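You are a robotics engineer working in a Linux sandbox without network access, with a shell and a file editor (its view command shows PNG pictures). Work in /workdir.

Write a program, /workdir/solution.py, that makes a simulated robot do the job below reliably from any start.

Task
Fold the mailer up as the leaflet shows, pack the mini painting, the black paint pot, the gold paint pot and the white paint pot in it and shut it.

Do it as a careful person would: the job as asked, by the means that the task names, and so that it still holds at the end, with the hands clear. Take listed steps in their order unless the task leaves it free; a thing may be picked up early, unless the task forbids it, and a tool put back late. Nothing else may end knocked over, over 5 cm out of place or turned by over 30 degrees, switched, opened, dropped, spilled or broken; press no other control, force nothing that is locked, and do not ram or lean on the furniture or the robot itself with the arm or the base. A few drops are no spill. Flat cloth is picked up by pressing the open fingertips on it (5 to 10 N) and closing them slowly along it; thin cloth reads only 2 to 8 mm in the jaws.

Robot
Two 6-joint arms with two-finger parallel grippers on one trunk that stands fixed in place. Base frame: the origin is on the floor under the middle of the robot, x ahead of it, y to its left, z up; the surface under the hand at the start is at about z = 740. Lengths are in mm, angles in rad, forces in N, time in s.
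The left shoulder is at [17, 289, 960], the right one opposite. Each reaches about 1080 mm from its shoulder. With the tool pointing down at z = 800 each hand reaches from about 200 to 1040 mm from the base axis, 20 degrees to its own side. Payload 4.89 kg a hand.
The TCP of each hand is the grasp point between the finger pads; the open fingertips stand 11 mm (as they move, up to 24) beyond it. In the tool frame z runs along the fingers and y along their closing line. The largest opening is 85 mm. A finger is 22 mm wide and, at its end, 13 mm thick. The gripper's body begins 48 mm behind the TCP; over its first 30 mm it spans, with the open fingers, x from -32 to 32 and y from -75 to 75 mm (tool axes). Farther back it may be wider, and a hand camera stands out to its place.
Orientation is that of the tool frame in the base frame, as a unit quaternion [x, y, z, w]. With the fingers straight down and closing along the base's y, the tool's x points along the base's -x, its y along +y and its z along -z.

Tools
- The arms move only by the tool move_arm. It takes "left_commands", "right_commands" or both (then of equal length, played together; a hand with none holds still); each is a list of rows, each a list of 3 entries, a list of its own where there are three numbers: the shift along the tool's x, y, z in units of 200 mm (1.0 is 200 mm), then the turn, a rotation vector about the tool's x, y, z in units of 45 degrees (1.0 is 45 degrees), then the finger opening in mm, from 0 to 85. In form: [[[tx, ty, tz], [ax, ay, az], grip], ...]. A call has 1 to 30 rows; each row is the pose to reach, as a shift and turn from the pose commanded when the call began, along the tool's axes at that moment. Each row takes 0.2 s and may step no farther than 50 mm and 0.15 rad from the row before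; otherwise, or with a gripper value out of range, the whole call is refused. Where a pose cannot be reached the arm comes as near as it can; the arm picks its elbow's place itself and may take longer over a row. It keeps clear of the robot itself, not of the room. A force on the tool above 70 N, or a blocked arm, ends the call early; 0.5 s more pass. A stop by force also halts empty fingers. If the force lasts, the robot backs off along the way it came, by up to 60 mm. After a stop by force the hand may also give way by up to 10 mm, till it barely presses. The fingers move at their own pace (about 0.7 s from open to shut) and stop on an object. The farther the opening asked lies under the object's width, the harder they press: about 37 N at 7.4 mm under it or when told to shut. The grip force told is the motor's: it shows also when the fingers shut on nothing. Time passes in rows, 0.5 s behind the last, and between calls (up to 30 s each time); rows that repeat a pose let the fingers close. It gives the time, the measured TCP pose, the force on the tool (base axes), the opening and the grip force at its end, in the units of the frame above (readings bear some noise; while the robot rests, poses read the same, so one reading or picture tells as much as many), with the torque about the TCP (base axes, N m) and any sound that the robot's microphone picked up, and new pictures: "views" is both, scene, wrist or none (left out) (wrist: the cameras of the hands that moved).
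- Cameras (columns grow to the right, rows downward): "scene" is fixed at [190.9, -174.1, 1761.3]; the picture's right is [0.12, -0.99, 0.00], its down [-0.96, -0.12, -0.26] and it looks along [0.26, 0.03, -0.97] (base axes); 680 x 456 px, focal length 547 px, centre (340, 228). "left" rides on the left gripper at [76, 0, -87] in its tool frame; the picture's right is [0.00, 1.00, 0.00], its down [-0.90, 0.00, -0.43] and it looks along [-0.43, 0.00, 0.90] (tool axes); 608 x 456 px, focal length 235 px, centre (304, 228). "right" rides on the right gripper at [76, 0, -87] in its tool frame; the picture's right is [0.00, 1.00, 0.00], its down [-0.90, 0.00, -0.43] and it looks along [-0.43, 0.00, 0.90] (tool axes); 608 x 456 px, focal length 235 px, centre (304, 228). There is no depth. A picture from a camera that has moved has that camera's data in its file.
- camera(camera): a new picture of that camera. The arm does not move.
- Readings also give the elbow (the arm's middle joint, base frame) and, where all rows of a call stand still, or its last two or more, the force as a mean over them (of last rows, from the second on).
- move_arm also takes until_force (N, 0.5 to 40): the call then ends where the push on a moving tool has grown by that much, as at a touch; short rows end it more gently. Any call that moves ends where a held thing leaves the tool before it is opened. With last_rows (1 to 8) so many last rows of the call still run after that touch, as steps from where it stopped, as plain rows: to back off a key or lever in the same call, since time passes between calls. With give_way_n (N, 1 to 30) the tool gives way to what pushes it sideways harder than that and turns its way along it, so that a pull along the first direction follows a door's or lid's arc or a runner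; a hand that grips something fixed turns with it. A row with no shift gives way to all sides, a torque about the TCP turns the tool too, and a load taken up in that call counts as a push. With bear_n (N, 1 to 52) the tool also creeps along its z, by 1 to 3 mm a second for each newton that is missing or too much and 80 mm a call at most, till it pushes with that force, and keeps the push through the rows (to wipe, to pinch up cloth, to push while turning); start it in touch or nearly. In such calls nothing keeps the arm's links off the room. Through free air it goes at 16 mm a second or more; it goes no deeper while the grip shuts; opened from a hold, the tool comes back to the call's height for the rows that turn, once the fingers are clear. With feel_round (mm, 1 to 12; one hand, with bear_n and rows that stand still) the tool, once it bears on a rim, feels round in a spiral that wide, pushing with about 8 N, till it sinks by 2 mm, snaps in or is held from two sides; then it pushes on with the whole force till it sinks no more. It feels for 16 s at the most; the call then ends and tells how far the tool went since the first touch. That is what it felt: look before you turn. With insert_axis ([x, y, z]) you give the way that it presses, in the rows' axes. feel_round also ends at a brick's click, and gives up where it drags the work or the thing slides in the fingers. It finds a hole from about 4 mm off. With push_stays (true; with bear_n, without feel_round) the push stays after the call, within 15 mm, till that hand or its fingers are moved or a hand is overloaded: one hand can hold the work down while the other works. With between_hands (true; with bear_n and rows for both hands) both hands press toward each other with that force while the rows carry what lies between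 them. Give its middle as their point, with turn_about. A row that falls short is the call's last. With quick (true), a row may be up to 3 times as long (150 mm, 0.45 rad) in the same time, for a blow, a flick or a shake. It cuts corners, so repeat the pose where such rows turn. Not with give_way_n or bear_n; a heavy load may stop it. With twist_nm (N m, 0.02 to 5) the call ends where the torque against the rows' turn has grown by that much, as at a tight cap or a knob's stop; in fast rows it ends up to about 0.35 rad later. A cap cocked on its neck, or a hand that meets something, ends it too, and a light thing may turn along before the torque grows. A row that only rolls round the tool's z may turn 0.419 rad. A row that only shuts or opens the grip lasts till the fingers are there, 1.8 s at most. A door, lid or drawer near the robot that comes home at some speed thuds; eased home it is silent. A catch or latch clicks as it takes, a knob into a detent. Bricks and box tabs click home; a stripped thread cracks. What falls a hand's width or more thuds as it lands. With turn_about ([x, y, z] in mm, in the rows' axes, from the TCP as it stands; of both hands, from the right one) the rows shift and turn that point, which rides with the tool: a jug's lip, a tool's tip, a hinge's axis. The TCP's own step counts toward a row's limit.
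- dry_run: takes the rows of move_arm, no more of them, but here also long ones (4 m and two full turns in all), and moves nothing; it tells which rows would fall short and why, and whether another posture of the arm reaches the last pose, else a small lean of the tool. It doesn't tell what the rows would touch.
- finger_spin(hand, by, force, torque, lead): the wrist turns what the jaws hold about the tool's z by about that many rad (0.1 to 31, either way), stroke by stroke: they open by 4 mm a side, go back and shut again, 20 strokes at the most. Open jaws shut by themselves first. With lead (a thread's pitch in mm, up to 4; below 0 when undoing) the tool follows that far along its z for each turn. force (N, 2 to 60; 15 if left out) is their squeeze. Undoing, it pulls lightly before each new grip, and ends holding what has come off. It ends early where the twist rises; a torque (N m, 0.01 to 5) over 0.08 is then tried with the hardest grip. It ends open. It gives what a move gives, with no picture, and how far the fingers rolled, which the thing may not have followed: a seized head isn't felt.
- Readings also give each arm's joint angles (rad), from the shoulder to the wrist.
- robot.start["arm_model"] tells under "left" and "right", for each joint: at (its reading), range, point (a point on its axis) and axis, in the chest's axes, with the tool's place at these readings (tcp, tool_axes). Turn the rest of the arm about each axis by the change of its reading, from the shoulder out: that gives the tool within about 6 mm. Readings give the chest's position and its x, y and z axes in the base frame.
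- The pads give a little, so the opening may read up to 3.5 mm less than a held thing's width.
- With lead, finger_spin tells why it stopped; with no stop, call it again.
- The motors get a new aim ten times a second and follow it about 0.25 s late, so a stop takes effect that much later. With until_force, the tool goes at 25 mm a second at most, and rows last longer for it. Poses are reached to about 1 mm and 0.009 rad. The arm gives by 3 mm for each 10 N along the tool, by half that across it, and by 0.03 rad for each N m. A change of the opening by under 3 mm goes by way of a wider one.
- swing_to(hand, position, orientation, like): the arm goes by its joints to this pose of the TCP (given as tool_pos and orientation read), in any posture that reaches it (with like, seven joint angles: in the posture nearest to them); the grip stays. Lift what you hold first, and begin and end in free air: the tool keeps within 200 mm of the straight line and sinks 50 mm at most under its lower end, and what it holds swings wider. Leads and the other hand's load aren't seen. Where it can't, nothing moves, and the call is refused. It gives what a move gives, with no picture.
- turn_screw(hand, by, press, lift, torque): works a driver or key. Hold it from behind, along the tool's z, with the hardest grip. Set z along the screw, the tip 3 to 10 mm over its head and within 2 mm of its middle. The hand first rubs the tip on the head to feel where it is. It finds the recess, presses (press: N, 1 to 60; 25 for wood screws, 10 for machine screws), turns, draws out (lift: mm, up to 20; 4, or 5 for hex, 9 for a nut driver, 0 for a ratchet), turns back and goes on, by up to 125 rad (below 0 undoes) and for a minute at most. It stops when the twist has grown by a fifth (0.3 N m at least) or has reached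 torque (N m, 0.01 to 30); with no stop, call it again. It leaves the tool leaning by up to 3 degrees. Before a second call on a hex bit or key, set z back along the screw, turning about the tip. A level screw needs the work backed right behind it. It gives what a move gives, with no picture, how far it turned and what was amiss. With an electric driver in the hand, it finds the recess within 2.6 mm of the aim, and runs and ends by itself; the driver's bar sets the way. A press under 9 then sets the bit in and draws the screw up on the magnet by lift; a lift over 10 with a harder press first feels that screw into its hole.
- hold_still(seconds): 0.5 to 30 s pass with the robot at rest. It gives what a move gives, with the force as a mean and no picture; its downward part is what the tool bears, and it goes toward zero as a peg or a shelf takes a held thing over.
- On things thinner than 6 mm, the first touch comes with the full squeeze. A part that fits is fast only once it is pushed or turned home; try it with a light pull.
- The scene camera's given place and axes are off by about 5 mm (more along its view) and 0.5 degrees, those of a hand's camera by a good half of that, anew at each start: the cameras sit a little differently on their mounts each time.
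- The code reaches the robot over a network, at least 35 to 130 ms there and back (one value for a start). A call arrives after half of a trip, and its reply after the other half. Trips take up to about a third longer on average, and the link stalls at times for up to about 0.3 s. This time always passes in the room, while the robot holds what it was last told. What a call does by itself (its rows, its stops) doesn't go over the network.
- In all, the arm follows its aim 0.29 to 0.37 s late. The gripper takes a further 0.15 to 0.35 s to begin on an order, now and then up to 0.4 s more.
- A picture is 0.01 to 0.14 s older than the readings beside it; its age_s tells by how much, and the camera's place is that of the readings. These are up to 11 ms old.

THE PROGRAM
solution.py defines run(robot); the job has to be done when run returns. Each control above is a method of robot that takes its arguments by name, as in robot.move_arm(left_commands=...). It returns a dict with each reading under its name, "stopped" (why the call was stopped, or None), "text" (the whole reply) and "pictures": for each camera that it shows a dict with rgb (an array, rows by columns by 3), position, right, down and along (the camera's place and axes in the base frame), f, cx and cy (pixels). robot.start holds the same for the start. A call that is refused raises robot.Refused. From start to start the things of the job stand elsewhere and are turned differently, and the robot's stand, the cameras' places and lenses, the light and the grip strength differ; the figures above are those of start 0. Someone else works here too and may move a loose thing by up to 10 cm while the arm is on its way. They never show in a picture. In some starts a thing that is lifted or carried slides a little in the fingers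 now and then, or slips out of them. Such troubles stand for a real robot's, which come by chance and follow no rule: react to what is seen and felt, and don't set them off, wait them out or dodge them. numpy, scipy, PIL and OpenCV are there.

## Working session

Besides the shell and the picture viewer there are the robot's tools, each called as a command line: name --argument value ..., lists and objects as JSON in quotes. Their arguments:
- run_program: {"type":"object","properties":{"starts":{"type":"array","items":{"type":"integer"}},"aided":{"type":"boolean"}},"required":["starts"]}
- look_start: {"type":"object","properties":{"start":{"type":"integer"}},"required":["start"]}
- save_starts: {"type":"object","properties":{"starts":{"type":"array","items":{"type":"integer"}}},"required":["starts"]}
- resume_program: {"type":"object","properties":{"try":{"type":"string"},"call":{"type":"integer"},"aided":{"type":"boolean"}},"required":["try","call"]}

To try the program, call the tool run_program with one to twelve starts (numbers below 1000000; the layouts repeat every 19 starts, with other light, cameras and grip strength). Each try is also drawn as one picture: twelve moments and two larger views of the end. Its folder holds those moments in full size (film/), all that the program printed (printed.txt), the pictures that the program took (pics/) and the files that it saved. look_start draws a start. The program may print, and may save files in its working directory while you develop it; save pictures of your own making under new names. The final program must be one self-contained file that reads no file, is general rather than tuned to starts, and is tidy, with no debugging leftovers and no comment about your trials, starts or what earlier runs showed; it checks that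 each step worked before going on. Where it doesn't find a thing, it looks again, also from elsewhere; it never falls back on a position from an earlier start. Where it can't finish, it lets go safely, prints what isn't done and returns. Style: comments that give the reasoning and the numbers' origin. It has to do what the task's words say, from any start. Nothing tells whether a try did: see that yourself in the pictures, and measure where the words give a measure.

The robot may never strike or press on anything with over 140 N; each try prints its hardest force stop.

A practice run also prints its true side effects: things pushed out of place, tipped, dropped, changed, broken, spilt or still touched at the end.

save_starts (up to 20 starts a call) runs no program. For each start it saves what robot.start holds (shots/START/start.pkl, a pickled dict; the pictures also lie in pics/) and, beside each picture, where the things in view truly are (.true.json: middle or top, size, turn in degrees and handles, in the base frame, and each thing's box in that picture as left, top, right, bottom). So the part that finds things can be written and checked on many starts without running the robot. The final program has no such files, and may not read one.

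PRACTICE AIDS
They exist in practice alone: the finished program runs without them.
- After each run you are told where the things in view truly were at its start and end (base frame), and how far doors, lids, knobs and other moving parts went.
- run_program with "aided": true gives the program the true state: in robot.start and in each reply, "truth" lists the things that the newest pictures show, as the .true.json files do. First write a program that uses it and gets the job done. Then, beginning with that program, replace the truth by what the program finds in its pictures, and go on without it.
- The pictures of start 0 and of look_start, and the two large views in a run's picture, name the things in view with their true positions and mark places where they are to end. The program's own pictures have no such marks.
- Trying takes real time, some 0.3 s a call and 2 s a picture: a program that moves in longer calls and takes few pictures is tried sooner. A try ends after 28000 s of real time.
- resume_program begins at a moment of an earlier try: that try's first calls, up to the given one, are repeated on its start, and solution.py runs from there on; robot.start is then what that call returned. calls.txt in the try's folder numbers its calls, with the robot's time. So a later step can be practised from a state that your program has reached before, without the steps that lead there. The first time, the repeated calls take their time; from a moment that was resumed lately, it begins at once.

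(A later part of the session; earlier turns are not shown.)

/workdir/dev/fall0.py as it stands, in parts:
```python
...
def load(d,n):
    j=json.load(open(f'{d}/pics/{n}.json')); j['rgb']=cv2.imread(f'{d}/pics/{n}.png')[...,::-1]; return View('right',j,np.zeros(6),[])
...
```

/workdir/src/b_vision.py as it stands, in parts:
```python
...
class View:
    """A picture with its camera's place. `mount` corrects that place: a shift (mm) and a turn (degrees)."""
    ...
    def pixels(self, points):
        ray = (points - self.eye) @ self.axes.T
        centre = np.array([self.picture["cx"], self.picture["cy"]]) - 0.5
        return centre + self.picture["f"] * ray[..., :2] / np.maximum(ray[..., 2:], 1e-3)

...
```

```bash
cd /workdir && grep -E "STEP|DROP|mail@|Lid=|rw=|FALLEN" runs/062_start109/log.txt | grep -v INJECTED | cut -c1-175 | sed -n '3,44p'
```

```text
  DROP whit (102, -17, 72)
  STEP transfer whit
480s #37 _put:1831 mail@[509 342 741]-90t0 whit@[122  -7  12]19t0 | r[ 44 -17  84] g42.8
  DROP whit [102, -17]
  STEP transfer whit
  DROP whit (99, -17, 72)
  STEP transfer whit
596s #107 put_in:1461 mail@[508 344 741]-90t0 whit@[-20  30  15]-59t0 | r[-19  30  15] g43.8
  STEP nudge whit
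  STEP transfer blac
  DROP blac (102, -17, 72)
  STEP transfer blac
  DROP blac [100, -17]
  FALLEN 42 blac 40x40 [112.  -1.   0.] -4 true[109.5  -1.3  20. ] 93 t87
  STEP lay_flat blac
741s #183 lay_flat:1432 Lid=59 rw=10 mail@[517 344 770]-90t34 whit@[-39  34  23]-62t34 | r[111   0  73] g58.6 F[1 1 9]
742s #184 grasp:1395 Lid=71 rt=91 ri=88 rw=4 mail@[523 345 774]-91t40 whit@[-40  33  24]-65t40 | r[111   1  65] g58.6 F[0 0 4]
744s #185 withdraw:876 Lid=32 rw=0 mail@[522 340 741]-84t0 blac@[106 -26  20]13t87 whit@[-40  31  15]-51t0 | r[113  -1 144] g58.0
763s #196 look_in:1354 Lid=60 T=59 mail@[547 343 741]-86t0 whit@[-39  31  15]-53t0 | r[-20 -77 102] g85.3
774s #200 look_in:1354 Lid=37 T=49 mail@[572 327 741]-78t0 blac@[ 91 -82  19]-8t87 whit@[-40  30  15]-45t0 | r[ 65 -76 100] g85.3
  FALLEN 54 blac 40x40 [ 92.4 -80.5   0. ] -16 true[ 90.1 -82.4  19. ] 70 t87
  STEP lay_flat blac
814s #221 grasp:1395 mail@[576 331 741]-78t0 whit@[-40  30  15]-44t0 | r[ 92 -80  14] g41.0
835s #234 look_in:1354 Lid=61 T=57 mail@[599 335 741]-80t0 whit@[-39  30  15]-47t0 | r[-21 -77 102] g85.5
846s #238 look_in:1354 Lid=37 T=49 mail@[623 320 741]-72t0 whit@[-41  30  15]-39t0 | r[ 66 -75 100] g85.0
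  FALLEN 65 blac 40x40 [176.1 -80.7   0. ] -8 true[175.5 -82.1  19. ] 88 t87
  STEP lay_flat blac
  STEP transfer blac
  DROP blac (99, -17, 72)
  STEP transfer gold
949s #300 _put:1835 Lid=34 mail@[621 342 741]-76t0 gold@[124 -15  86]-35t14 whit@[-41  30  15]-43t0 | r[100 -18  89] g39.4
  DROP gold (100, -17, 72)
977s #316 look_in:1354 Lid=58 T=59 mail@[654 355 741]-80t0 whit@[-41  26  15]-46t0 | r[-19 -76 101] g85.1
988s #320 look_in:1354 Lid=37 T=49 mail@[669 347 741]-74t0 whit@[-42  26  15]-40t0 | r[ 66 -75 100] g84.9
  FALLEN 84 gold 40x40 [248.  -34.8   0. ] 77 true[123.8 -49.   20. ] -15 t87
  STEP lay_flat gold
```

```bash
cd /workdir && python3 - <<'E'
import pickle,cv2,numpy as np
exec(open('/workdir/src/a_motion.py').read()+open('/workdir/src/b_vision.py').read())
tiles=[]
for run,n,name in (('062_start109',41,'black paint pot'),('062_start109',42,'black paint pot'),('062_start109',64,'black paint pot'),('062_start109',65,'black paint pot'),('062_start109',83,'gold paint pot'),('062_start109',84,'gold paint pot'),('058_start109',6,'white paint pot'),('058_start109',9,'gold paint pot')):
    d=pickle.load(open(f'runs/{run}/shot{n:03d}.pkl','rb')); p=dict(d['pics']['right']); im=cv2.imdecode(p['png'],1); p['rgb']=im[...,::-1]
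    v=View('right',p,d['mounts']['right'],[])
    if name not in d['truth']: tiles.append(np.zeros((300,300,3),np.uint8)); continue
    c=v.pixels(np.array(d['truth'][name]['centre'])); tiles.append(cv2.resize(cv2.getRectSubPix(im,(75,75),tuple(map(float,c))),(300,300),interpolation=cv2.INTER_CUBIC))
cv2.imwrite('tmp/v.png',np.vstack([np.hstack(tiles[:4]),np.hstack(tiles[4:])]))
E
```

```text
(no output)
```

View /workdir/tmp/v.png

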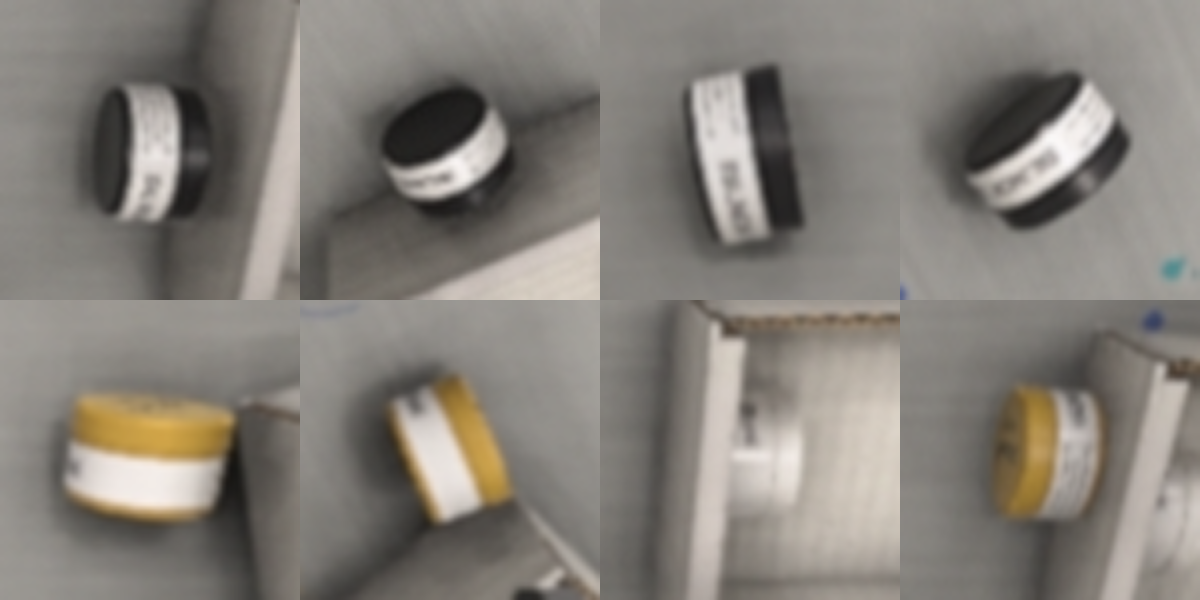

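```bash
cd /workdir && ls && wc -l src/*.py && cat mk.sh && cat src/e_pack.py
```

```text
__pycache__
dev
last.sh
mk.sh
old
pics
runs
shots
solution.py
src
start0
tmp
  273 src/a_motion.py
  455 src/b_vision.py
  280 src/c_handling.py
  231 src/d_fold.py
  316 src/e_pack.py
  123 src/f_shut.py
 1678 total
#!/bin/bash
cd /workdir; cat src/*.py dev/dbg.py dev/$1.py > solution.py; python3 -m py_compile solution.py; date +%T


# ----------------------------------------------------------------------------------------------------------------------
# Packing. The tray is 165 x 100 inside and its walls are 58 high. The wings come down along the side walls and the flap
# along the front wall, so the goods keep within x = +-75 and behind y = -46.5. The painting (70 x 50) lies front left,
# one pot (40 across) beside it, and the other two stand in a row behind them.

BOARD = TABLE + 6
FLOOR = TABLE + CARD
FINGER = 13.0
FRONT_ROW, BACK_ROW = -17.0, 28.5
# How far a good may stick out of its row: in front, that is where the flap's room begins.
PLAY = 4.5
# At the walls' height the finger links stand 27 outside the pads, so the pads keep within x = +-55.
PAD_ROOM = 55.0
# Free ground between the mailer and the board, where the hand passes the wing.
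LAY_BY = (200.0, -10.0)

# A berth: the hand's lean, the grip's depth, the way along the floor from where the good goes down to where it is let
# go, the x to which it is then pushed, and the hand's cant. A good is let go near the middle, or with the links canted
# off the wall. The back row lies under the flap and takes more lean.
Berth = namedtuple("Berth", "lean depth way end cant")
PAINTING_BERTH = Berth(6, 10, [(-8, FRONT_ROW)], -32, 0)
POT_BERTHS = (Berth(22, 12, [(26, 24), (18, BACK_ROW), (-20, BACK_ROW)], -42, 0),
              Berth(22, 12, [(26, 24), (20, BACK_ROW)], None, 0),
              Berth(6, 9, [(38, FRONT_ROW - 2)], None, 9))


def reach_in(x, y, z, lean, grip=0.0, gap=None, cant=0.0):
    """The fingertips at x, y, z in the mailer. Higher up the hand leans 11 degrees more, to pass the flap."""
    return tips_at([x, y, z], turn([0, -1, 0], cant) @ aim(-90, lean + np.interp(z, [18, 33], [0, 11])), grip, gap)


def way_out(grip=0.0):
    """Out over the front wall, and on to where the gripper's body (75 to each side) can turn clear of the flap."""
    return [reach_in(10, -25, 85, 6, grip), reach_in(10, -78, 100, 6, grip)]


def held(good, x, y, z, grip=0.0):
    """The hand's pose with the middle of the good's foot at x, y, z in the mailer."""
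    berth = good.berth
    rise = good.height - berth.depth + good.width / 2 * sin(berth.cant)
    return reach_in(x, y, z + rise, berth.lean, grip, good.width, berth.cant)


class Packing(Folding):
    def __init__(self, robot):
        super().__init__(robot)
        self.goods, self.unseen = make_goods(), set()

    def inside(self, frame):
        return frame is not None and bool(np.all(np.abs(self.box.local(frame.origin)[:2]) < (80, 48)))

    def lying(self, good):
        """A good's x and y in the mailer's frame."""
        return self.box.local(good.frame.origin)[:2]

    def spot(self, good, views, near, far):
        """Where the pictures show a good within `far` mm of the frame `near`, on whatever it stands on; or None."""
        found = good.find(views, near, far)
        if found is None:
            return None
        frame, view = found
        ground = FLOOR if self.inside(frame) else BOARD if good.on_board(view, frame) else TABLE
        if abs(ground - frame.origin[2]) > 0.1:
            found = good.find([view], Frame([*frame.origin[:2], ground], 0), 14)
        return found and found[0]

    def overlook(self, goods):
        """Looks for goods from high up. A drawing on the leaflet can pass for one, but not from two sides alike."""
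        sightings = {good: {} for good in goods}
        for good in goods:
            good.frame = None
        for x, y, camera in ((130, -130, 180), (150, -190, 240), (170, 40, 210), (260, -120, 150)):
            self.fly(HIGH, right=tips_at([self.edge + x, y, TABLE + HIGH], aim(camera), 85))
            for view, good in product(self.views("scene", "right"), goods):
                frame = good.frame or self.spot(good, [view], Frame([self.edge + 250, -50, BOARD], 0), 400)
                if frame is not None:
                    seen = sightings[good]
                    seen[tuple(view.eye.round(-1))] = frame
                    # 15 mm is what the scene camera's 5 mm and 0.5 degrees come to on the table.
                    if sum(frame.offset(other)[0] < 15 for other in seen.values()) > 1:
                        good.frame = frame
            if all(good.frame for good in goods):
                return

    def near_views(self, point):
        """Views of a point on the table from near by, from one side and then another."""
        for camera in (180, 240):
            self.fly(110, right=tips_at(point + 20 * heading(camera) + 170 * UP, aim(camera), 85))
            yield from self.views("right")

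    def close_up(self, good):
        """Looks for a good within 130 mm of where it was: it may have been moved by 100."""
        for view in self.near_views(good.frame.origin):
            frame = self.spot(good, [view], good.frame, 130)
            if frame is not None:
                good.frame = frame
                return True
        return False

    def find_fallen(self, good):
        """Looks beside the mailer for a good that has slipped onto its wall and tumbled. Gives a Fallen or None."""
        views = list(self.near_views(self.box.world([*LAY_BY, 0])))
        others = [other.frame.origin for other in self.goods if other is not good and other.frame is not None]
        places = self.box.world([[x, y, 0] for x, y in product(range(108, 330, 24), range(-120, 121, 24))])
        places = places[cdist(places, others).min(axis=1) > 35]
        postures = [Fallen(good, *size) for size in {good.size, good.size[::-1]}]
        share, fallen = max(((fallen.find(views, places), fallen) for fallen in postures), key=itemgetter(0))
        return fallen if share > 0.62 else None

    def look_in(self, good):
        """Tells whether a good lies in the mailer. The hand stays before the flap or above it, its camera looks in."""
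        for x, y, z, camera in ((-20, -78, 100, 35), (66, -75, 100, 165), (60, -35, CLEAR, 180)):
            self.bring(z, right=tips_at([x, y, z], aim(camera), 85))
            views = self.views(*HANDS)
            self.see(views)
            frame = self.spot(good, views[1:], Frame(self.box.world([0, 0, CARD]), 0), 66)
            if self.inside(frame):
                good.frame = frame
                return True
        return False

    def stand_off(self):
        """Takes the right hand past the wing, which still stands out to x = 125."""
        self.bring(100, right=tips_at([200, -78, 130], aim(-90), 85))

    def hunt(self, good):
        """Looks for a good where it was last, in the mailer, and then all over the table. Tells whether it is seen."""
        last = good.frame
        if last is not None and not self.inside(last) and self.close_up(good) or self.look_in(good):
            return True
        self.overlook([good])
        if good.frame is not None and not self.inside(good.frame):
            return self.close_up(good)
        good.frame = good.frame or last
        return False

    def grasp_heading(self, good):
        """The camera's side for a grasp. Round a pot it is the one that leaves the fingers the most room."""
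        if not good.round:
            return 180 + wrap(good.frame.yaw - 180, 180)
        others = [other.frame.origin for other in self.goods if other is not good and other.frame is not None]
        # The tray counts as a block of pots, whose middles lie 20 inside its outline.
        others += [self.box.world([x, y, 0]) for x, y in product(range(-72, 73, 24), range(-33, 34, 22))]

        def merit(camera):
            fingers = good.frame.origin + np.outer([40, -40], heading(camera + 90))
            # The wrist leans over the camera; within 290 of the arm's base the arm would fold into itself.
            wrist = np.linalg.norm((good.frame.origin + 110 * heading(camera) - ARM_BASES["right"])[:2])
            return cdist(fingers, others).min(initial=60) - abs(camera - 180) / 20 + min(0, wrist - 290)
        return max(range(120, 271 if self.box.offset(good.frame)[0] < 200 else 241, 15), key=merit)

    def grasp(self, good, width, down):
        """Goes down through poses in the base frame, unless the fingers touch something, and grips."""
        if self.arms.go("right", *down, step=5, until_force=8):
            raise Trouble(f"the fingers landed on something beside the {good.name}")
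        self.arms.grip("right", 0)
        # The opening may read 3.5 under the width.
        if abs(self.arms.gap("right") - width) > 4:
            raise Trouble(f"the {good.name} is not in the fingers")

    def pick(self, good):
        """Grips a good. On the table it gets a last look from just above."""
        berth = good.berth
        if self.inside(good.frame):
            poses = [held(good, *self.lying(good), z, good.width + 10) for z in (31, 20, CARD)]
            self.go("right", *way_out(good.width + 10)[::-1], poses[0], rest=2)
            down = [self.box.place(pose) for pose in poses[1:]]
        else:
            grasp = tips_at(good.frame.origin + (good.height - berth.depth) * UP,
                            aim(self.grasp_heading(good), berth.lean), min(85, good.width + 18), good.width)
            self.fly(110, right=grasp.raised(55))
            frame = self.spot(good, self.views("right"), good.frame, 10)
            if frame is None or frame.offset(good.frame)[0] > 7:
                raise Trouble(f"the {good.name} has moved")
            down = [grasp.raised(22), grasp]
        self.grasp(good, good.width, down)

    def lay_flat(self, fallen, good):
        """Takes a fallen good to free ground and lets it go tipped by 45 degrees; past 30 it drops onto its broad face.

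        Close to the mailer the fingers may have room only at its broad faces. Then it is moved, and tipped next time.
        """
        frame, middle = fallen.frame, fallen.height / 2
        links = self.box.local(frame.world(np.outer([1, -1], [0, fallen.width / 2 + 30, 0])))
        width, spin, tip = (fallen.width, 0, 45) if links[:, 0].min() > SIDE_X else (fallen.thickness, 90, 0)

        def at(point, axes, grip=0.0):
            """The pads at the good's middle, which is at `point`."""
            return tips_at(point + 8 * axes[:, 2], axes, grip, width)
        grasp = at(frame.origin + middle * UP, aim(210 + wrap(frame.yaw + spin - 210, 180)), min(85, width + 18))
        self.fly(110, right=grasp.raised(55))
        self.grasp(good, width, [grasp.raised(35), grasp])
        good.frame, down = Frame(self.box.world([*LAY_BY, 0]), 0), at([*LAY_BY, middle], aim(-90, tip))
        self.go("right", self.pose_of("right").raised(15), at([*LAY_BY, middle + 15], self.pose_of("right").axes),
                down.raised(15), step=20, carrying=True)
        self.go("right", down.raised(-8), step=5, until_force=6)
        self.arms.grip("right", width + 10)
        self.go("right", self.pose_of("right").shifted(-60 * down.axes[:, 2]), step=20)

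    def put_in(self, good):
        """Carries a good low and over free floor, so that a slip does no harm, and sets it down by touch."""
        carry, way = partial(self.go, "right", carrying=True), good.berth.way
        x, y = way[0]
        if self.inside(good.frame):
            carry(*[held(good, *self.lying(good), z) for z in (8, 20, 31)], step=12)
        else:
            # 32 up clears the other goods (23 high); a foot at 72 clears the wall, with the 11 degrees of lean.
            carry(self.pose_of("right").raised(32), held(good, 190, -10, 40), step=30, rest=1)
            if not self.see(self.views(*HANDS)):
                raise Trouble("the mailer is not to be seen")
            carry(*[held(good, *point, 72) for point in ((170, FRONT_ROW), (40, FRONT_ROW), (x, min(y, 0)))], step=30)
        carry(held(good, x, y, 31), step=14, rest=1)
        carry(held(good, x, y, 20), held(good, x, y, CARD + 1.2), step=5, until_force=8)
        # A good that has slid in the fingers lands early by less than the grip's depth; on another good, by more.
        height = self.pose_of("right").at[2] - held(good, x, y, 0).at[2]
        if height > 12:
            raise Trouble(f"the {good.name} does not reach the mailer's floor")
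        carry(*[held(good, *point, height) for point in way], step=6, rest=1)
        # The squeeze is eased first: out of the full one the fingers spring open and knock what lies beside them.
        self.go("right", *[self.pose_of("right").gripping(good.width + slack) for slack in (-5, 4)])
        self.go("right", *[held(good, *way[-1], z, good.width + 4) for z in (8, 20, 31)], step=12)
        self.go("right", *way_out(good.width + 4))

    def transfer(self, good):
        arms = self.arms
        self.pick(good)
        try:
            self.put_in(good)
            good.frame = Frame(self.box.world([*good.berth.way[-1], CARD]), 0)
        except Trouble:
            # What is still in the fingers is lowered until it stands; what has slipped lies about under the hand.
            pose = arms.sent["right"]
            good.frame = Frame([*pose.tip[:2], BOARD], 0)
            if pose.grip == 0 and arms.gap("right") > 30:
                arms.go("right", pose.raised(TABLE + 8 - pose.tip[2]), step=10, until_force=6)
            raise

    def nudge(self, good):
        """Pushes a good to the left along the mailer's floor, with shut fingers that come down 5 beside it."""
        x, y = self.lying(good)

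        def at(x, z):
            return reach_in(x + good.width / 2 + FINGER, np.clip(y, -25, 29), z, good.berth.lean)
        self.go("right", *way_out()[::-1], at(x + 5, 38), rest=2)
        if self.go("right", at(x + 5, 30), at(x + 5, 12), step=6, until_force=8):
            raise Trouble(f"there is no room for the fingers beside the {good.name}")
        self.go("right", at(good.berth.end, 12), step=10, rest=1)
        self.go("right", at(good.berth.end + 5, 14), at(good.berth.end + 5, 38), *way_out())

    def drag(self, good):
        """Slides a good that has fallen in to its row and along that, by its top: the pads grip better than card."""
        (x, y), (goal_x, goal_y), top = self.lying(good), good.berth.way[-1], CARD + good.height

        def at(x, y, z):
            """The fingertips' lowest edge 4 before the middle, which keeps their other edge off the back wall."""
            lean = np.interp(y, [FRONT_ROW, BACK_ROW], [17, 33])
            return tips_at([np.clip(x, -PAD_ROOM, PAD_ROOM), y - 4, z], aim(-90, lean), spot=(PAD_HALF_WIDTH, 0.0))
        self.go("right", *way_out()[::-1], at(x, y, top + 12), rest=2)
        # 2.5 mm of the arm's give is about 7 N.
        if self.go("right", at(x, y, top - 2.5), step=5, until_force=15):
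            raise Trouble(f"the {good.name} does not stand on the mailer's floor")
        self.go("right", at(x, goal_y, top - 2.5), at(goal_x, goal_y, top - 2.5), step=5, rest=2)
        self.go("right", at(goal_x, goal_y, top + 12), *way_out())

    def next_step(self, good):
        """What brings a good nearer to its berth; None if it is there."""
        if not self.inside(good.frame):
            return self.transfer
        (x, y), berth, half = self.lying(good), good.berth, good.width / 2
        across = y + good.outline(good.frame.yaw - self.box.yaw)[0][:, 1] - berth.way[-1][1]
        in_row = np.abs(across).max() < good.size[0] / 2 + PLAY
        # A camera this low errs by up to 5; the next good's fingers push the rest.
        if in_row and abs(x - (berth.end or berth.way[-1][0])) < 8:
            return None
        if in_row and berth.end is not None and berth.end < x < PAD_ROOM - 5 - FINGER - half:
            return self.nudge
        # Only a grip turns the painting straight.
        return self.transfer if not good.round and abs(x) + half + 3 < PAD_ROOM else self.drag

    def pack(self, good, berths):
        """Looks where a good is and brings it a step on, until it is seen in the first of the berths.

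        One that has slipped and fallen in takes the first berth of the row that is nearest.
        """
        for _ in range(3 * TRIES):
            self.fly(CLEAR, left=self.lookout("left", 220))
            seen, inside = self.hunt(good), self.inside(good.frame)
            good.berth = min(berths, key=lambda berth: inside and abs(berth.way[-1][1] - self.lying(good)[1]))
            fallen = None if seen else self.find_fallen(good)
            step = self.next_step(good) if seen else fallen and partial(self.lay_flat, fallen)
            if step is None:
                break
            if not self.attempt(partial(step, good)):
                self.look()
        if not self.inside(good.frame):
            raise Trouble(f"the {good.name} is not packed")
        if not seen:
            # It slipped over the tray and is nowhere outside, so it lies in there on its side or hidden.
            self.unseen.add(good.name)
        self.stand_off()

    def pack_all(self):
        painting, *pots = self.goods
        self.overlook(self.goods)
        self.pack(painting, [PAINTING_BERTH])
        free = list(POT_BERTHS)
        for pot in pots:
            self.pack(pot, free)
            free.remove(pot.berth)
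        for good in self.goods[:-1]:
            if good.name not in self.unseen and not self.look_in(good):
                self.pack(good, [good.berth])
        self.stand_off()
        self.look()
```

```bash
cd /workdir && cat src/a_motion.py src/c_handling.py
```

```text
"""Folds a mailer as its leaflet shows, packs a mini painting and three paint pots in it, and shuts it.

The leaflet's order: front and back walls up, their ears in, side walls up, inner walls rolled over until their tabs
lock, wings and tuck flap folded, lid shut. The goods go in once the tray is locked. One hand holds the mailer while the
other folds. After each step a model of the hinged card is fitted to the hand cameras' pictures, which tells where the
mailer is and whether the crease has stayed; a step that has not worked is done again.

Units are mm, degrees and N. The mailer's frame has its origin on the table under the middle of the floor, with x to the
mailer's right and y toward the lid. A heading is a level direction, in degrees from the x axis.
"""
import re
from collections import namedtuple
from contextlib import suppress
from functools import partial
from itertools import product
from operator import itemgetter

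import cv2
import numpy as np
from scipy.spatial.distance import cdist
from scipy.spatial.transform import Rotation

# ----------------------------------------------------------------------------------------------------------------------
# Poses and the arms

HANDS = ("left", "right")
UP = np.array([0.0, 0.0, 1.0])
# Fingers straight down, camera on the +x side.
UPRIGHT = np.diag([1.0, -1.0, -1.0])
# A finger is 22 wide; its pad, which reaches farthest, is 8 thick.
PAD_HALF_WIDTH = 11.0
PAD_THICKNESS = 8.0
# Where each arm's upright first axis meets the height of its second one, from the robot's arm model.
ARM_BASES = {"left": np.array([60.0, 420.0, 960.0]), "right": np.array([60.0, -420.0, 960.0])}


class Trouble(Exception):
    """A step did not work and cannot be mended."""


def cos(deg):
    return np.cos(np.radians(deg))


def sin(deg):
    return np.sin(np.radians(deg))


def heading(deg):
    return np.array([cos(deg), sin(deg), 0.0])


def turn(axis, deg):
    return Rotation.from_rotvec(np.radians(deg) * np.asarray(axis, float)).as_matrix()


def wrap(deg, period=360.0):
    return (deg + period / 2) % period - period / 2


def aim(camera, lean=0.0, toward=None):
    """Tool axes: camera on the side `camera` (a heading), the hand leaning by `lean` to `toward`."""
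    toward = camera if toward is None else toward
    return turn(heading(toward + 90), lean) @ turn(UP, camera) @ UPRIGHT


def tip_reach(gap):
    """How far the fingertips stand beyond the TCP: they ride on 57.5 mm links, 11 mm open to 24 shut."""
    return np.sqrt(57.5 ** 2 - (gap / 2 - 5.7) ** 2) - 33.0


def split(axes):
    """A hand's axes as its lean (a level rotation vector) and its spin from the rest pose (degrees)."""
    body = -axes[:, 2]
    hinge = np.cross(UP, body)
    size = np.linalg.norm(hinge)
    lean = hinge / size * np.arctan2(size, body[2]) if size > 1e-9 else np.zeros(3)
    side = Rotation.from_rotvec(-lean).apply(axes[:, 0])
    return lean, wrap(np.degrees(np.arctan2(side[1], side[0])) - 180)


def blend(first, second, share):
    """Axes between two others. The spin never crosses 180 degrees, where the wrist's range ends."""
    (lean0, spin0), (lean1, spin1) = split(first), split(second)
    lean = Rotation.from_rotvec(lean0 + share * (lean1 - lean0)).as_matrix()
    return lean @ turn(UP, 180 + spin0 + share * (spin1 - spin0)) @ UPRIGHT


class Pose:
    """A hand's TCP, tool axes and finger opening in the base frame."""

    def __init__(self, at, axes, grip):
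        self.at, self.axes, self.grip = np.asarray(at, float), axes, float(grip)

    def shifted(self, by):
        return Pose(self.at + np.asarray(by, float), self.axes, self.grip)

    def raised(self, by):
        return self.shifted(by * UP)

    def swung(self, pivot, axis, deg):
        return Pose(pivot + turn(axis, deg) @ (self.at - pivot), turn(axis, deg) @ self.axes, self.grip)

    def gripping(self, grip):
        return Pose(self.at, self.axes, grip)

    @property
    def tip(self):
        return self.at + self.axes[:, 2] * tip_reach(self.grip)


class Frame:
    """A level frame on the table: origin and yaw (degrees) in the base frame."""

    def __init__(self, origin, yaw):
        self.origin, self.yaw = np.asarray(origin, float), float(yaw)
        self.axes = turn(UP, yaw)

    def world(self, point):
        return self.origin + np.asarray(point, float) @ self.axes.T

    def local(self, point):
        return (np.asarray(point, float) - self.origin) @ self.axes

    def place(self, pose):
        return Pose(self.world(pose.at), self.axes @ pose.axes, pose.grip)

    def view(self, pose):
        return Pose(self.local(pose.at), self.axes.T @ pose.axes, pose.grip)

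    def offset(self, other):
        """How far another frame is from this one: mm and degrees."""
        return np.linalg.norm((other.origin - self.origin)[:2]), abs(wrap(other.yaw - self.yaw))


def tips_at(point, axes, grip=0.0, gap=None, spot=(0.0, 0.0)):
    """The pose that puts the fingertips' middle (or `spot`, tool x and y from it) at `point`."""
    offset = np.array([spot[0], spot[1], tip_reach(grip if gap is None else gap)])
    return Pose(np.asarray(point, float) - axes @ offset, axes, grip)


def overreach(hand, pose):
    """How far a pose lies beyond the arm's reach (below 0: within it), and the level way away from the arm's base.

    From the arm model: the wrist lies 242 behind the TCP, with offsets of 100 and 134, and the two long links span
    817, of which 805 leaves the elbow a little bend.
    """
    wrist = pose.at - 242 * pose.axes[:, 2] - ARM_BASES[hand]
    radius = np.linalg.norm(wrist[:2])
    out = np.r_[wrist[:2], 0] / radius
    tilt = np.arctan2(pose.axes[:, 2] @ out, -pose.axes[2, 2])
    level = np.sqrt(805 ** 2 - (wrist[2] - 100 * np.sin(tilt)) ** 2) + 100 * np.cos(tilt)
    return radius - np.hypot(level, 134), out


def within_reach(hand, pose):
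    excess, out = overreach(hand, pose)
    return pose.shifted(-max(0.0, excess) * out)


class Arms:
    """Turns lists of poses into move_arm rows and keeps track of the commanded poses."""

    def __init__(self, robot):
        self.robot = robot
        self.reply = robot.start
        self.sent = {hand: self.measured(hand) for hand in HANDS}
        self.adrift = set()
        self.clicks = 0

    def call(self, control, **arguments):
        """Calls a control of the robot and counts the clicks that its microphone hears."""
        reply = getattr(self.robot, control)(**arguments)
        self.clicks += reply["text"].count("click")
        return reply

    def gap(self, hand):
        return self.reply[hand + "_finger_gap"]

    def measured(self, hand):
        axes = Rotation.from_quat(self.reply[hand + "_orientation"]).as_matrix()
        return Pose(self.reply[hand + "_tool_pos"], axes, np.clip(self.gap(hand), 0, 85))

    def force(self, hand):
        return np.array(self.reply.get(hand + "_mean force", self.reply[hand + "_wrist_force"]))

    @staticmethod
    def _steps(start, poses, step):
        """Rows of at most `step` mm and 0.13 rad (the limits are 50 and 0.15)."""
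        rows = []
        for goal in poses:
            (lean0, spin0), (lean1, spin1) = split(start.axes), split(goal.axes)
            angle = np.hypot(np.linalg.norm(lean1 - lean0), np.radians(spin1 - spin0))
            count = max(1, int(np.ceil(max(np.linalg.norm(goal.at - start.at) / step, angle / 0.13) - 1e-6)))
            for k in range(1, count + 1):
                share = k / count
                rows.append(Pose(start.at + share * (goal.at - start.at),
                                 blend(start.axes, goal.axes, share), goal.grip))
            start = goal
        return rows

    def _commands(self, hand, rows):
        base = self.sent[hand]
        return [[(base.axes.T @ (row.at - base.at) / 200).tolist(),
                 (Rotation.from_matrix(base.axes.T @ row.axes).as_rotvec() / (np.pi / 4)).tolist(),
                 float(np.clip(row.grip, 0, 85))] for row in rows]

    @staticmethod
    def _row(why, count):
        """The number of the row in which a call stopped."""
        found = re.search(r"row (\d+)", why)
        return min(int(found.group(1)), count) if found else count

    def _plan(self, ways, step, rest):
        plans = {hand: self._steps(self.sent[hand], poses, step) for hand, poses in ways.items()}
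        count = max(len(rows) for rows in plans.values()) + rest
        return {hand: rows + rows[-1:] * (count - len(rows)) for hand, rows in plans.items()}

    def move(self, ways, step=45.0, rest=0, carrying=False, strict=True, **options):
        """Plays {hand: poses} together, then `rest` still rows. Tells whether it ended at a touch that was asked for.

        Unless `strict`, a pose that the arm can only come near is good enough.
        """
        plans = self._plan(ways, step, rest)
        for _ in range(40):
            count = min(30, len(next(iter(plans.values()))))
            commands = {hand + "_commands": self._commands(hand, rows[:count]) for hand, rows in plans.items()}
            self.reply = self.call("move_arm", views="none", **commands, **options)
            why, short = self.reply["stopped"], [key for key in self.reply if "out of reach" in key]
            row = self._row(why, count) if why else count
            left_over = {hand: plans[hand][row - 1:] if hand in plans else [self.sent[hand]] for hand in HANDS}
            for hand, (pose, *_) in left_over.items():
                self.sent[hand] = pose
                # After a stop (both hands), or short of its goal, the robot takes the place it got to as its command.
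                if why or any(key.startswith(hand) for key in short):
                    self.sent[hand] = self.measured(hand).gripping(pose.grip)
                    self.adrift.add(hand)
            if short and strict:
                raise Trouble(f"{short[0]}: {self.reply[short[0]]}")
            if why and "as was asked" in why:
                return True
            # Open fingers that are pressed on the card read like a grip, so with empty hands a "loss" means nothing.
            if why and (carrying or "left the tool" not in why):
                raise Trouble(why)
            left_over = left_over if why else {hand: rows[count:] for hand, rows in plans.items()}
            if not all(left_over.values()):
                return False
            plans = self._plan(left_over, 49.0, 0)
        raise Trouble("the arms stop again and again")

    def settle(self, hand):
        """After a stop the robot's command is known only to a few mm. A swing to the spot pins it down again."""
        pose = self.sent[hand]
        if hand in self.adrift:
            with suppress(self.robot.Refused):
                self.reply = self.call("swing_to", hand=hand, position=pose.at.tolist(),
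                                       orientation=Rotation.from_matrix(pose.axes).as_quat().tolist(),
                                       like=self.reply[hand + "_joint angles"])
                self.adrift.remove(hand)

    def go(self, hand, *poses, **options):
        return self.move({hand: poses}, **options)

    def wait(self, seconds):
        self.reply = self.call("hold_still", seconds=seconds)

    def grip(self, hand, grip):
        return self.go(hand, self.sent[hand].gripping(grip))

    def over(self, hand, goal, height):
        """Poses that take a hand up to where its tips are at `height`, across, and down to `goal`."""
        highs = [pose.raised(max(0.0, height - pose.tip[2])) for pose in (self.sent[hand], goal)]
        return [within_reach(hand, pose) for pose in (*highs, goal)]


# ----------------------------------------------------------------------------------------------------------------------
# Looking at the mailer, holding it and sliding it. Poses are in the mailer's frame unless a name says otherwise.

# The lengths of a wall, of the tuck flap and of a whole side panel, and the height of the tray.
WALL_H, FLAP_LEN, SIDE_LEN, TOP = 55.5, 48.0, 114.6, 58.0
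# Heights for the fingertips: above the standing lid and its flap (205), and above the leaflet (265).
CLEAR, HIGH = 221.0, 290.0
HAND_OF = {1: "right", -1: "left"}
SIDE_OF = {"right": 1, "left": -1}
CAMERAS = (*HANDS, "scene")
TRIES = 3
# The share of its edges that shows the mailer to be found. Between the two, a search may yet find a better place.
FOUND, SURE = 0.55, 0.72


def mirror(side, deg):
    """A heading meant for the mailer's right side (side 1), as it is on the given side."""
    return deg if side > 0 else 180 - deg


class Handling:
    def __init__(self, robot):
        self.robot, self.arms = robot, Arms(robot)
        self.mounts = {camera: np.zeros(6) for camera in CAMERAS}
        self.box = self.edge = self.flat_place = self.work_place = None
        self.folds = dict.fromkeys(CREASES, 0.0)
        self.holds = set()

    def move(self, ways, **options):
        return self.arms.move({hand: [*map(self.box.place, poses)] for hand, poses in ways.items()}, **options)

    def go(self, hand, *poses, **options):
        return self.move({hand: poses}, **options)

    def pose_of(self, hand):
        return self.box.view(self.arms.sent[hand])

    def force(self, hand):
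        return self.arms.force(hand) @ self.box.axes

    @property
    def headroom(self):
        return CLEAR if self.folds["back"] > 20 else 100.0

    def fly(self, height, **goals):
        """Takes hands to goals in the base frame: up to `height`, across and down. High hands stay above the lid."""
        arms, ways = self.arms, {}
        for hand, goal in goals.items():
            level = max(TABLE + height, min(TABLE + self.headroom, arms.sent[hand].tip[2]))
            ways[hand] = arms.over(hand, goal, level)
        arms.move(ways, rest=2, strict=False)
        for hand, goal in goals.items():
            if goal.tip[2] > TABLE + 90:
                arms.settle(hand)

    def bring(self, height, **goals):
        self.fly(height, **{hand: self.box.place(goal) for hand, goal in goals.items()})

    def views(self, *cameras):
        hands = [self.arms.measured(hand) for hand in HANDS]
        return [View(camera, self.arms.call("camera", camera=camera)["pictures"][camera], self.mounts[camera], hands)
                for camera in cameras]

    @property
    def state(self):
        return np.r_[self.box.origin[:2], self.box.yaw, [self.folds[crease] for crease in CREASES]]

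    def believe(self, state):
        self.box = Frame([*state[:2], TABLE], wrap(state[2]))
        self.folds = dict(zip(CREASES, state[3:]))

    def see(self, views, unsure=(), far=130):
        """Finds the mailer where it should be, or else within `far` mm and 45 degrees: it may have been moved."""
        state, share = fit(views, self.state, unsure)
        if share < SURE:
            fits = [fit(views, place, unsure) for place in search(views, self.state, far, 45)]
            state, share = max([(state, share)] + fits, key=itemgetter(1))
        if share > FOUND:
            self.believe(state)
        return share > FOUND

    def lookout(self, hand, aside=140.0, back=40.0):
        """A pose in the base frame from which the hand's camera sees the mailer past its own fingers."""
        side = SIDE_OF[hand]
        return tips_at(self.box.origin + [-back, -side * aside, CLEAR], aim(180 + side * 50), 85)

    def look(self, unsure=()):
        """Looks at the mailer with the free hands; if they don't find it, from farther off."""
        free = [hand for hand in HANDS if hand not in self.holds]
        for aside, back, far in ((140, 40, 130), (210, 70, 250)):
            self.fly(self.headroom, **{hand: self.lookout(hand, aside, back) for hand in free})
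            if self.see(self.views(*HANDS), unsure, far):
                return
        raise Trouble("the mailer is not to be seen")

    def in_place(self):
        """A glance from wherever the hands are: is the mailer still there? A shift within its error is ignored."""
        state, share = fit(self.views(*HANDS), self.state)
        shift, spin = self.box.offset(Frame([*state[:2], TABLE], state[2]))
        if share > FOUND and (shift > 3.5 or spin > 1.5):
            self.believe(state)
        return share > FOUND and shift < 8

    def arrive(self, height, **goals):
        """Brings hands over their goals and, if the mailer has not been moved meanwhile, down to them."""
        for _ in range(TRIES):
            self.bring(height, **{hand: goal.raised(max(0.0, height - goal.tip[2])) for hand, goal in goals.items()})
            if self.in_place():
                self.move({hand: [goal] for hand, goal in goals.items()}, rest=1)
                return
            self.look()
        raise Trouble("the mailer does not stay in its place")

    def press(self, hand, touch, newtons, brace=(0.0, 0.0)):
        """Presses on the card and leans `brace` (N) against the other hand's push to come.

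        The arm gives by 3 mm for each 10 N along the tool, and somewhat more when it is stretched out.
        """
        arms, wanted = self.arms, newtons * UP - [*brace, 0.0]
        self.go(hand, touch.raised(-newtons / 3.4), step=8, rest=2)
        for _ in range(4):
            force = self.force(hand)
            if np.abs(force - wanted).max() < 3.5:
                return
            sunk = max(1.0, arms.measured(hand).at[2] - arms.sent[hand].at[2])
            stiffness = np.array([3.0, 3.0, np.clip(force[2] / sunk, 2.0, 3.5)])
            self.go(hand, self.pose_of(hand).shifted(np.clip((force - wanted) / stiffness, -9, 9)), step=8, rest=2)
        if self.force(hand)[2] < 0.7 * newtons:
            raise Trouble("the mailer is not under the holding hand")

    def let_go(self, hand):
        arms = self.arms
        self.holds.discard(hand)
        arms.grip(hand, 30)
        arms.go(hand, arms.sent[hand].shifted(-60 * arms.sent[hand].axes[:, 2]), step=25)

    def withdraw(self):
        """Both hands let go and back off along their fingers, whatever they were at."""
        arms = self.arms
        for hand in HANDS:
            pose = arms.sent[hand]
            try:
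                if pose.grip < arms.gap(hand) - 1.5 or hand in self.holds:
                    arms.grip(hand, min(85, max(30, arms.gap(hand) + 8)))
                if pose.tip[2] < TABLE + CLEAR - 10:
                    arms.go(hand, within_reach(hand, arms.sent[hand].shifted(20 * UP - 60 * pose.axes[:, 2])), step=20)
            except (Trouble, self.robot.Refused) as trouble:
                print(f"The {hand} hand cannot back off: {trouble}")
        self.holds.clear()

    def attempt(self, step):
        """Tells whether a step went through. If not, the hands have backed off."""
        try:
            step()
            return True
        except Trouble as trouble:
            print(f"Setback: {trouble}.")
            self.withdraw()
            return False

    def repeat(self, failure, step, least=()):
        """Does a step until it goes through and each crease in `least` is seen bent at least that far."""
        for _ in range(TRIES):
            if self.attempt(step) and not least:
                return
            self.look(least)
            if least and all(self.folds[crease] >= angle for crease, angle in least.items()):
                return
        raise Trouble(failure)

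    def survey(self):
        """Searches the table before the robot for the flat mailer, and finds the table's edge."""
        flat = np.zeros(len(CREASES))
        for x in (520, 670):
            self.fly(HIGH, left=Pose([x, 340, TABLE + 300], aim(110), 85),
                     right=Pose([x, -240, TABLE + 300], aim(250), 85))
            views = self.views(*CAMERAS)
            # The scene camera's place is too rough for the fit. Turned half round, the sheet fits in part too,
            # so it is the number of edge points borne out that decides.
            fits = [fit(views[:2], place) for place in search(views, np.r_[620, 180, 0, flat], 300, 180)]
            state, share = max(fits, key=lambda found: agreement(views[:2], found[0])[1])
            if share > FOUND:
                self.believe(np.r_[state[:3], flat])
                self.choose_places(table_edge(views, self.box))
                return
        raise Trouble("the flat mailer is not to be seen")

    def choose_places(self, edge):
        """Where the mailer is worked on: on the table, within the right arm's reach, and clear of the goods.

        The back wall is raised with the lid to the left, where the arm has room behind it. For the rest the lid is
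        away from the robot, so that each hand has one side. The mailer's half width sets the distance from the edge.
        """
        def place(x, y, reach, yaw):
            base = ARM_BASES["right"]
            return Frame([x, min(y, base[1] + np.sqrt(reach ** 2 - (x - base[0]) ** 2)), TABLE], yaw)
        self.edge = edge
        self.flat_place = place(max(550.0, edge + 165), 280, 896, 0)
        self.work_place = place(max(500.0, edge + 100), 335, 910, -90)

    def calibrate(self):
        """Corrects the hand cameras' places: seen with the hands turned three ways, the sheet must lie in one place."""
        for _ in range(TRIES):
            views = []
            for headings in ((90, 120), (240, 270), (130, 230)):
                self.fly(CLEAR, **{hand: Pose(self.lookout(hand, 150).at, aim(camera), 85)
                                   for hand, camera in zip(HANDS, headings)})
                views += self.views(*HANDS)
            if not self.see(views[-2:]):
                self.look()
                continue
            mounts, slack = {hand: np.zeros(6) for hand in HANDS}, np.r_[20, 20, 10, np.full(len(CREASES), 0.3)]
            state = refine(views, self.state, slack, (7, 5, 4, 3, 2, 2, 2), mounts)
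            if all(found > SURE * shown for shown, found in (agreement([view], state) for view in views)):
                self.mounts.update(mounts)
                self.believe(state)
                return
        raise Trouble("the cameras do not agree on the mailer's outline")

    def route(self, goal):
        """The mailer's frames on its way to `goal`. It sweeps 260 as it turns, so it first moves off to the left."""
        start, spin = self.box, wrap(goal.yaw - self.box.yaw)
        if abs(spin) < 25:
            return [Frame(goal.origin, start.yaw + spin)]
        far = self.flat_place.origin[0]
        room = [np.clip(start.origin[0], far - 80, far - 40), max(start.origin[1], 320.0), TABLE]
        turns = np.linspace(0, spin, 2 + int(abs(spin) / 15))
        return [Frame(room, start.yaw + part) for part in turns] + [Frame(goal.origin, start.yaw + spin)]

    def on_front(self, side, angle, grip=0.0):
        """The pose that grips the front wall toward one end, with the wall at `angle`; it leans from a raised lid."""
        axes = turn([1, 0, 0], 90 - angle) @ aim(mirror(side, 0), 15 if self.folds["back"] > 20 else 0)
        return tips_at([side * 55, -WALL_Y - 22 * cos(angle), MID + 22 * sin(angle)], axes, grip, gap=CARD)

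    @staticmethod
    def on_side(side, grip=0.0):
        """The pose that grips a rolled side wall, which is three layers of card."""
        return tips_at([side * EAR_X, -3, 12], aim(-90, 12), grip, gap=9)

    def steady(self, side):
        """Has that side's hand hold the mailer, by its side wall if that is rolled, and the other hand free."""
        hand, other = HAND_OF[side], HAND_OF[-side]
        if other in self.holds:
            self.let_go(other)
            self.look()
        if hand in self.holds:
            return
        self.fly(CLEAR, **{other: self.lookout(other, 240)})
        rolled = self.folds["inner", side] > 60
        grasp = self.on_side(side, 32) if rolled else self.on_front(side, self.folds["front"], 36)
        above = grasp.shifted((-65 if rolled else -50) * grasp.axes[:, 2])
        # The hand comes in from the side, under the flap's overhang.
        self.arrive(100, **{hand: above.shifted([side * 55, -20, 28])})
        self.go(hand, above, rest=1)
        self.go(hand, grasp, step=20, rest=1)
        self.arms.grip(hand, 0)
        self.holds.add(hand)
        if abs(self.arms.gap(hand) - (9 if rolled else CARD)) > (3 if rolled else 1.8):
            raise Trouble("the wall is not in the fingers")

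    def carry(self, goal, keep_hold):
        """Slides the mailer by its front wall, with the left hand."""
        self.steady(-1)
        self.fly(CLEAR, right=self.lookout("right", 330))
        hold, way = self.pose_of("left"), self.route(goal)
        try:
            self.arms.go("left", *[frame.place(hold) for frame in way], step=30, rest=2, carrying=True)
        finally:
            # However far the hand got, the mailer has gone along.
            hand = self.arms.sent["left"]
            axes = hand.axes @ hold.axes.T
            self.box = Frame([*(hand.at - axes @ hold.at)[:2], TABLE], np.degrees(np.arctan2(axes[1, 0], axes[0, 0])))
        if not keep_hold:
            self.let_go("left")
        self.look()
        shift, spin = self.box.offset(goal)
        if shift > 20 or spin > 6:
            raise Trouble("the mailer did not follow the hand")
```

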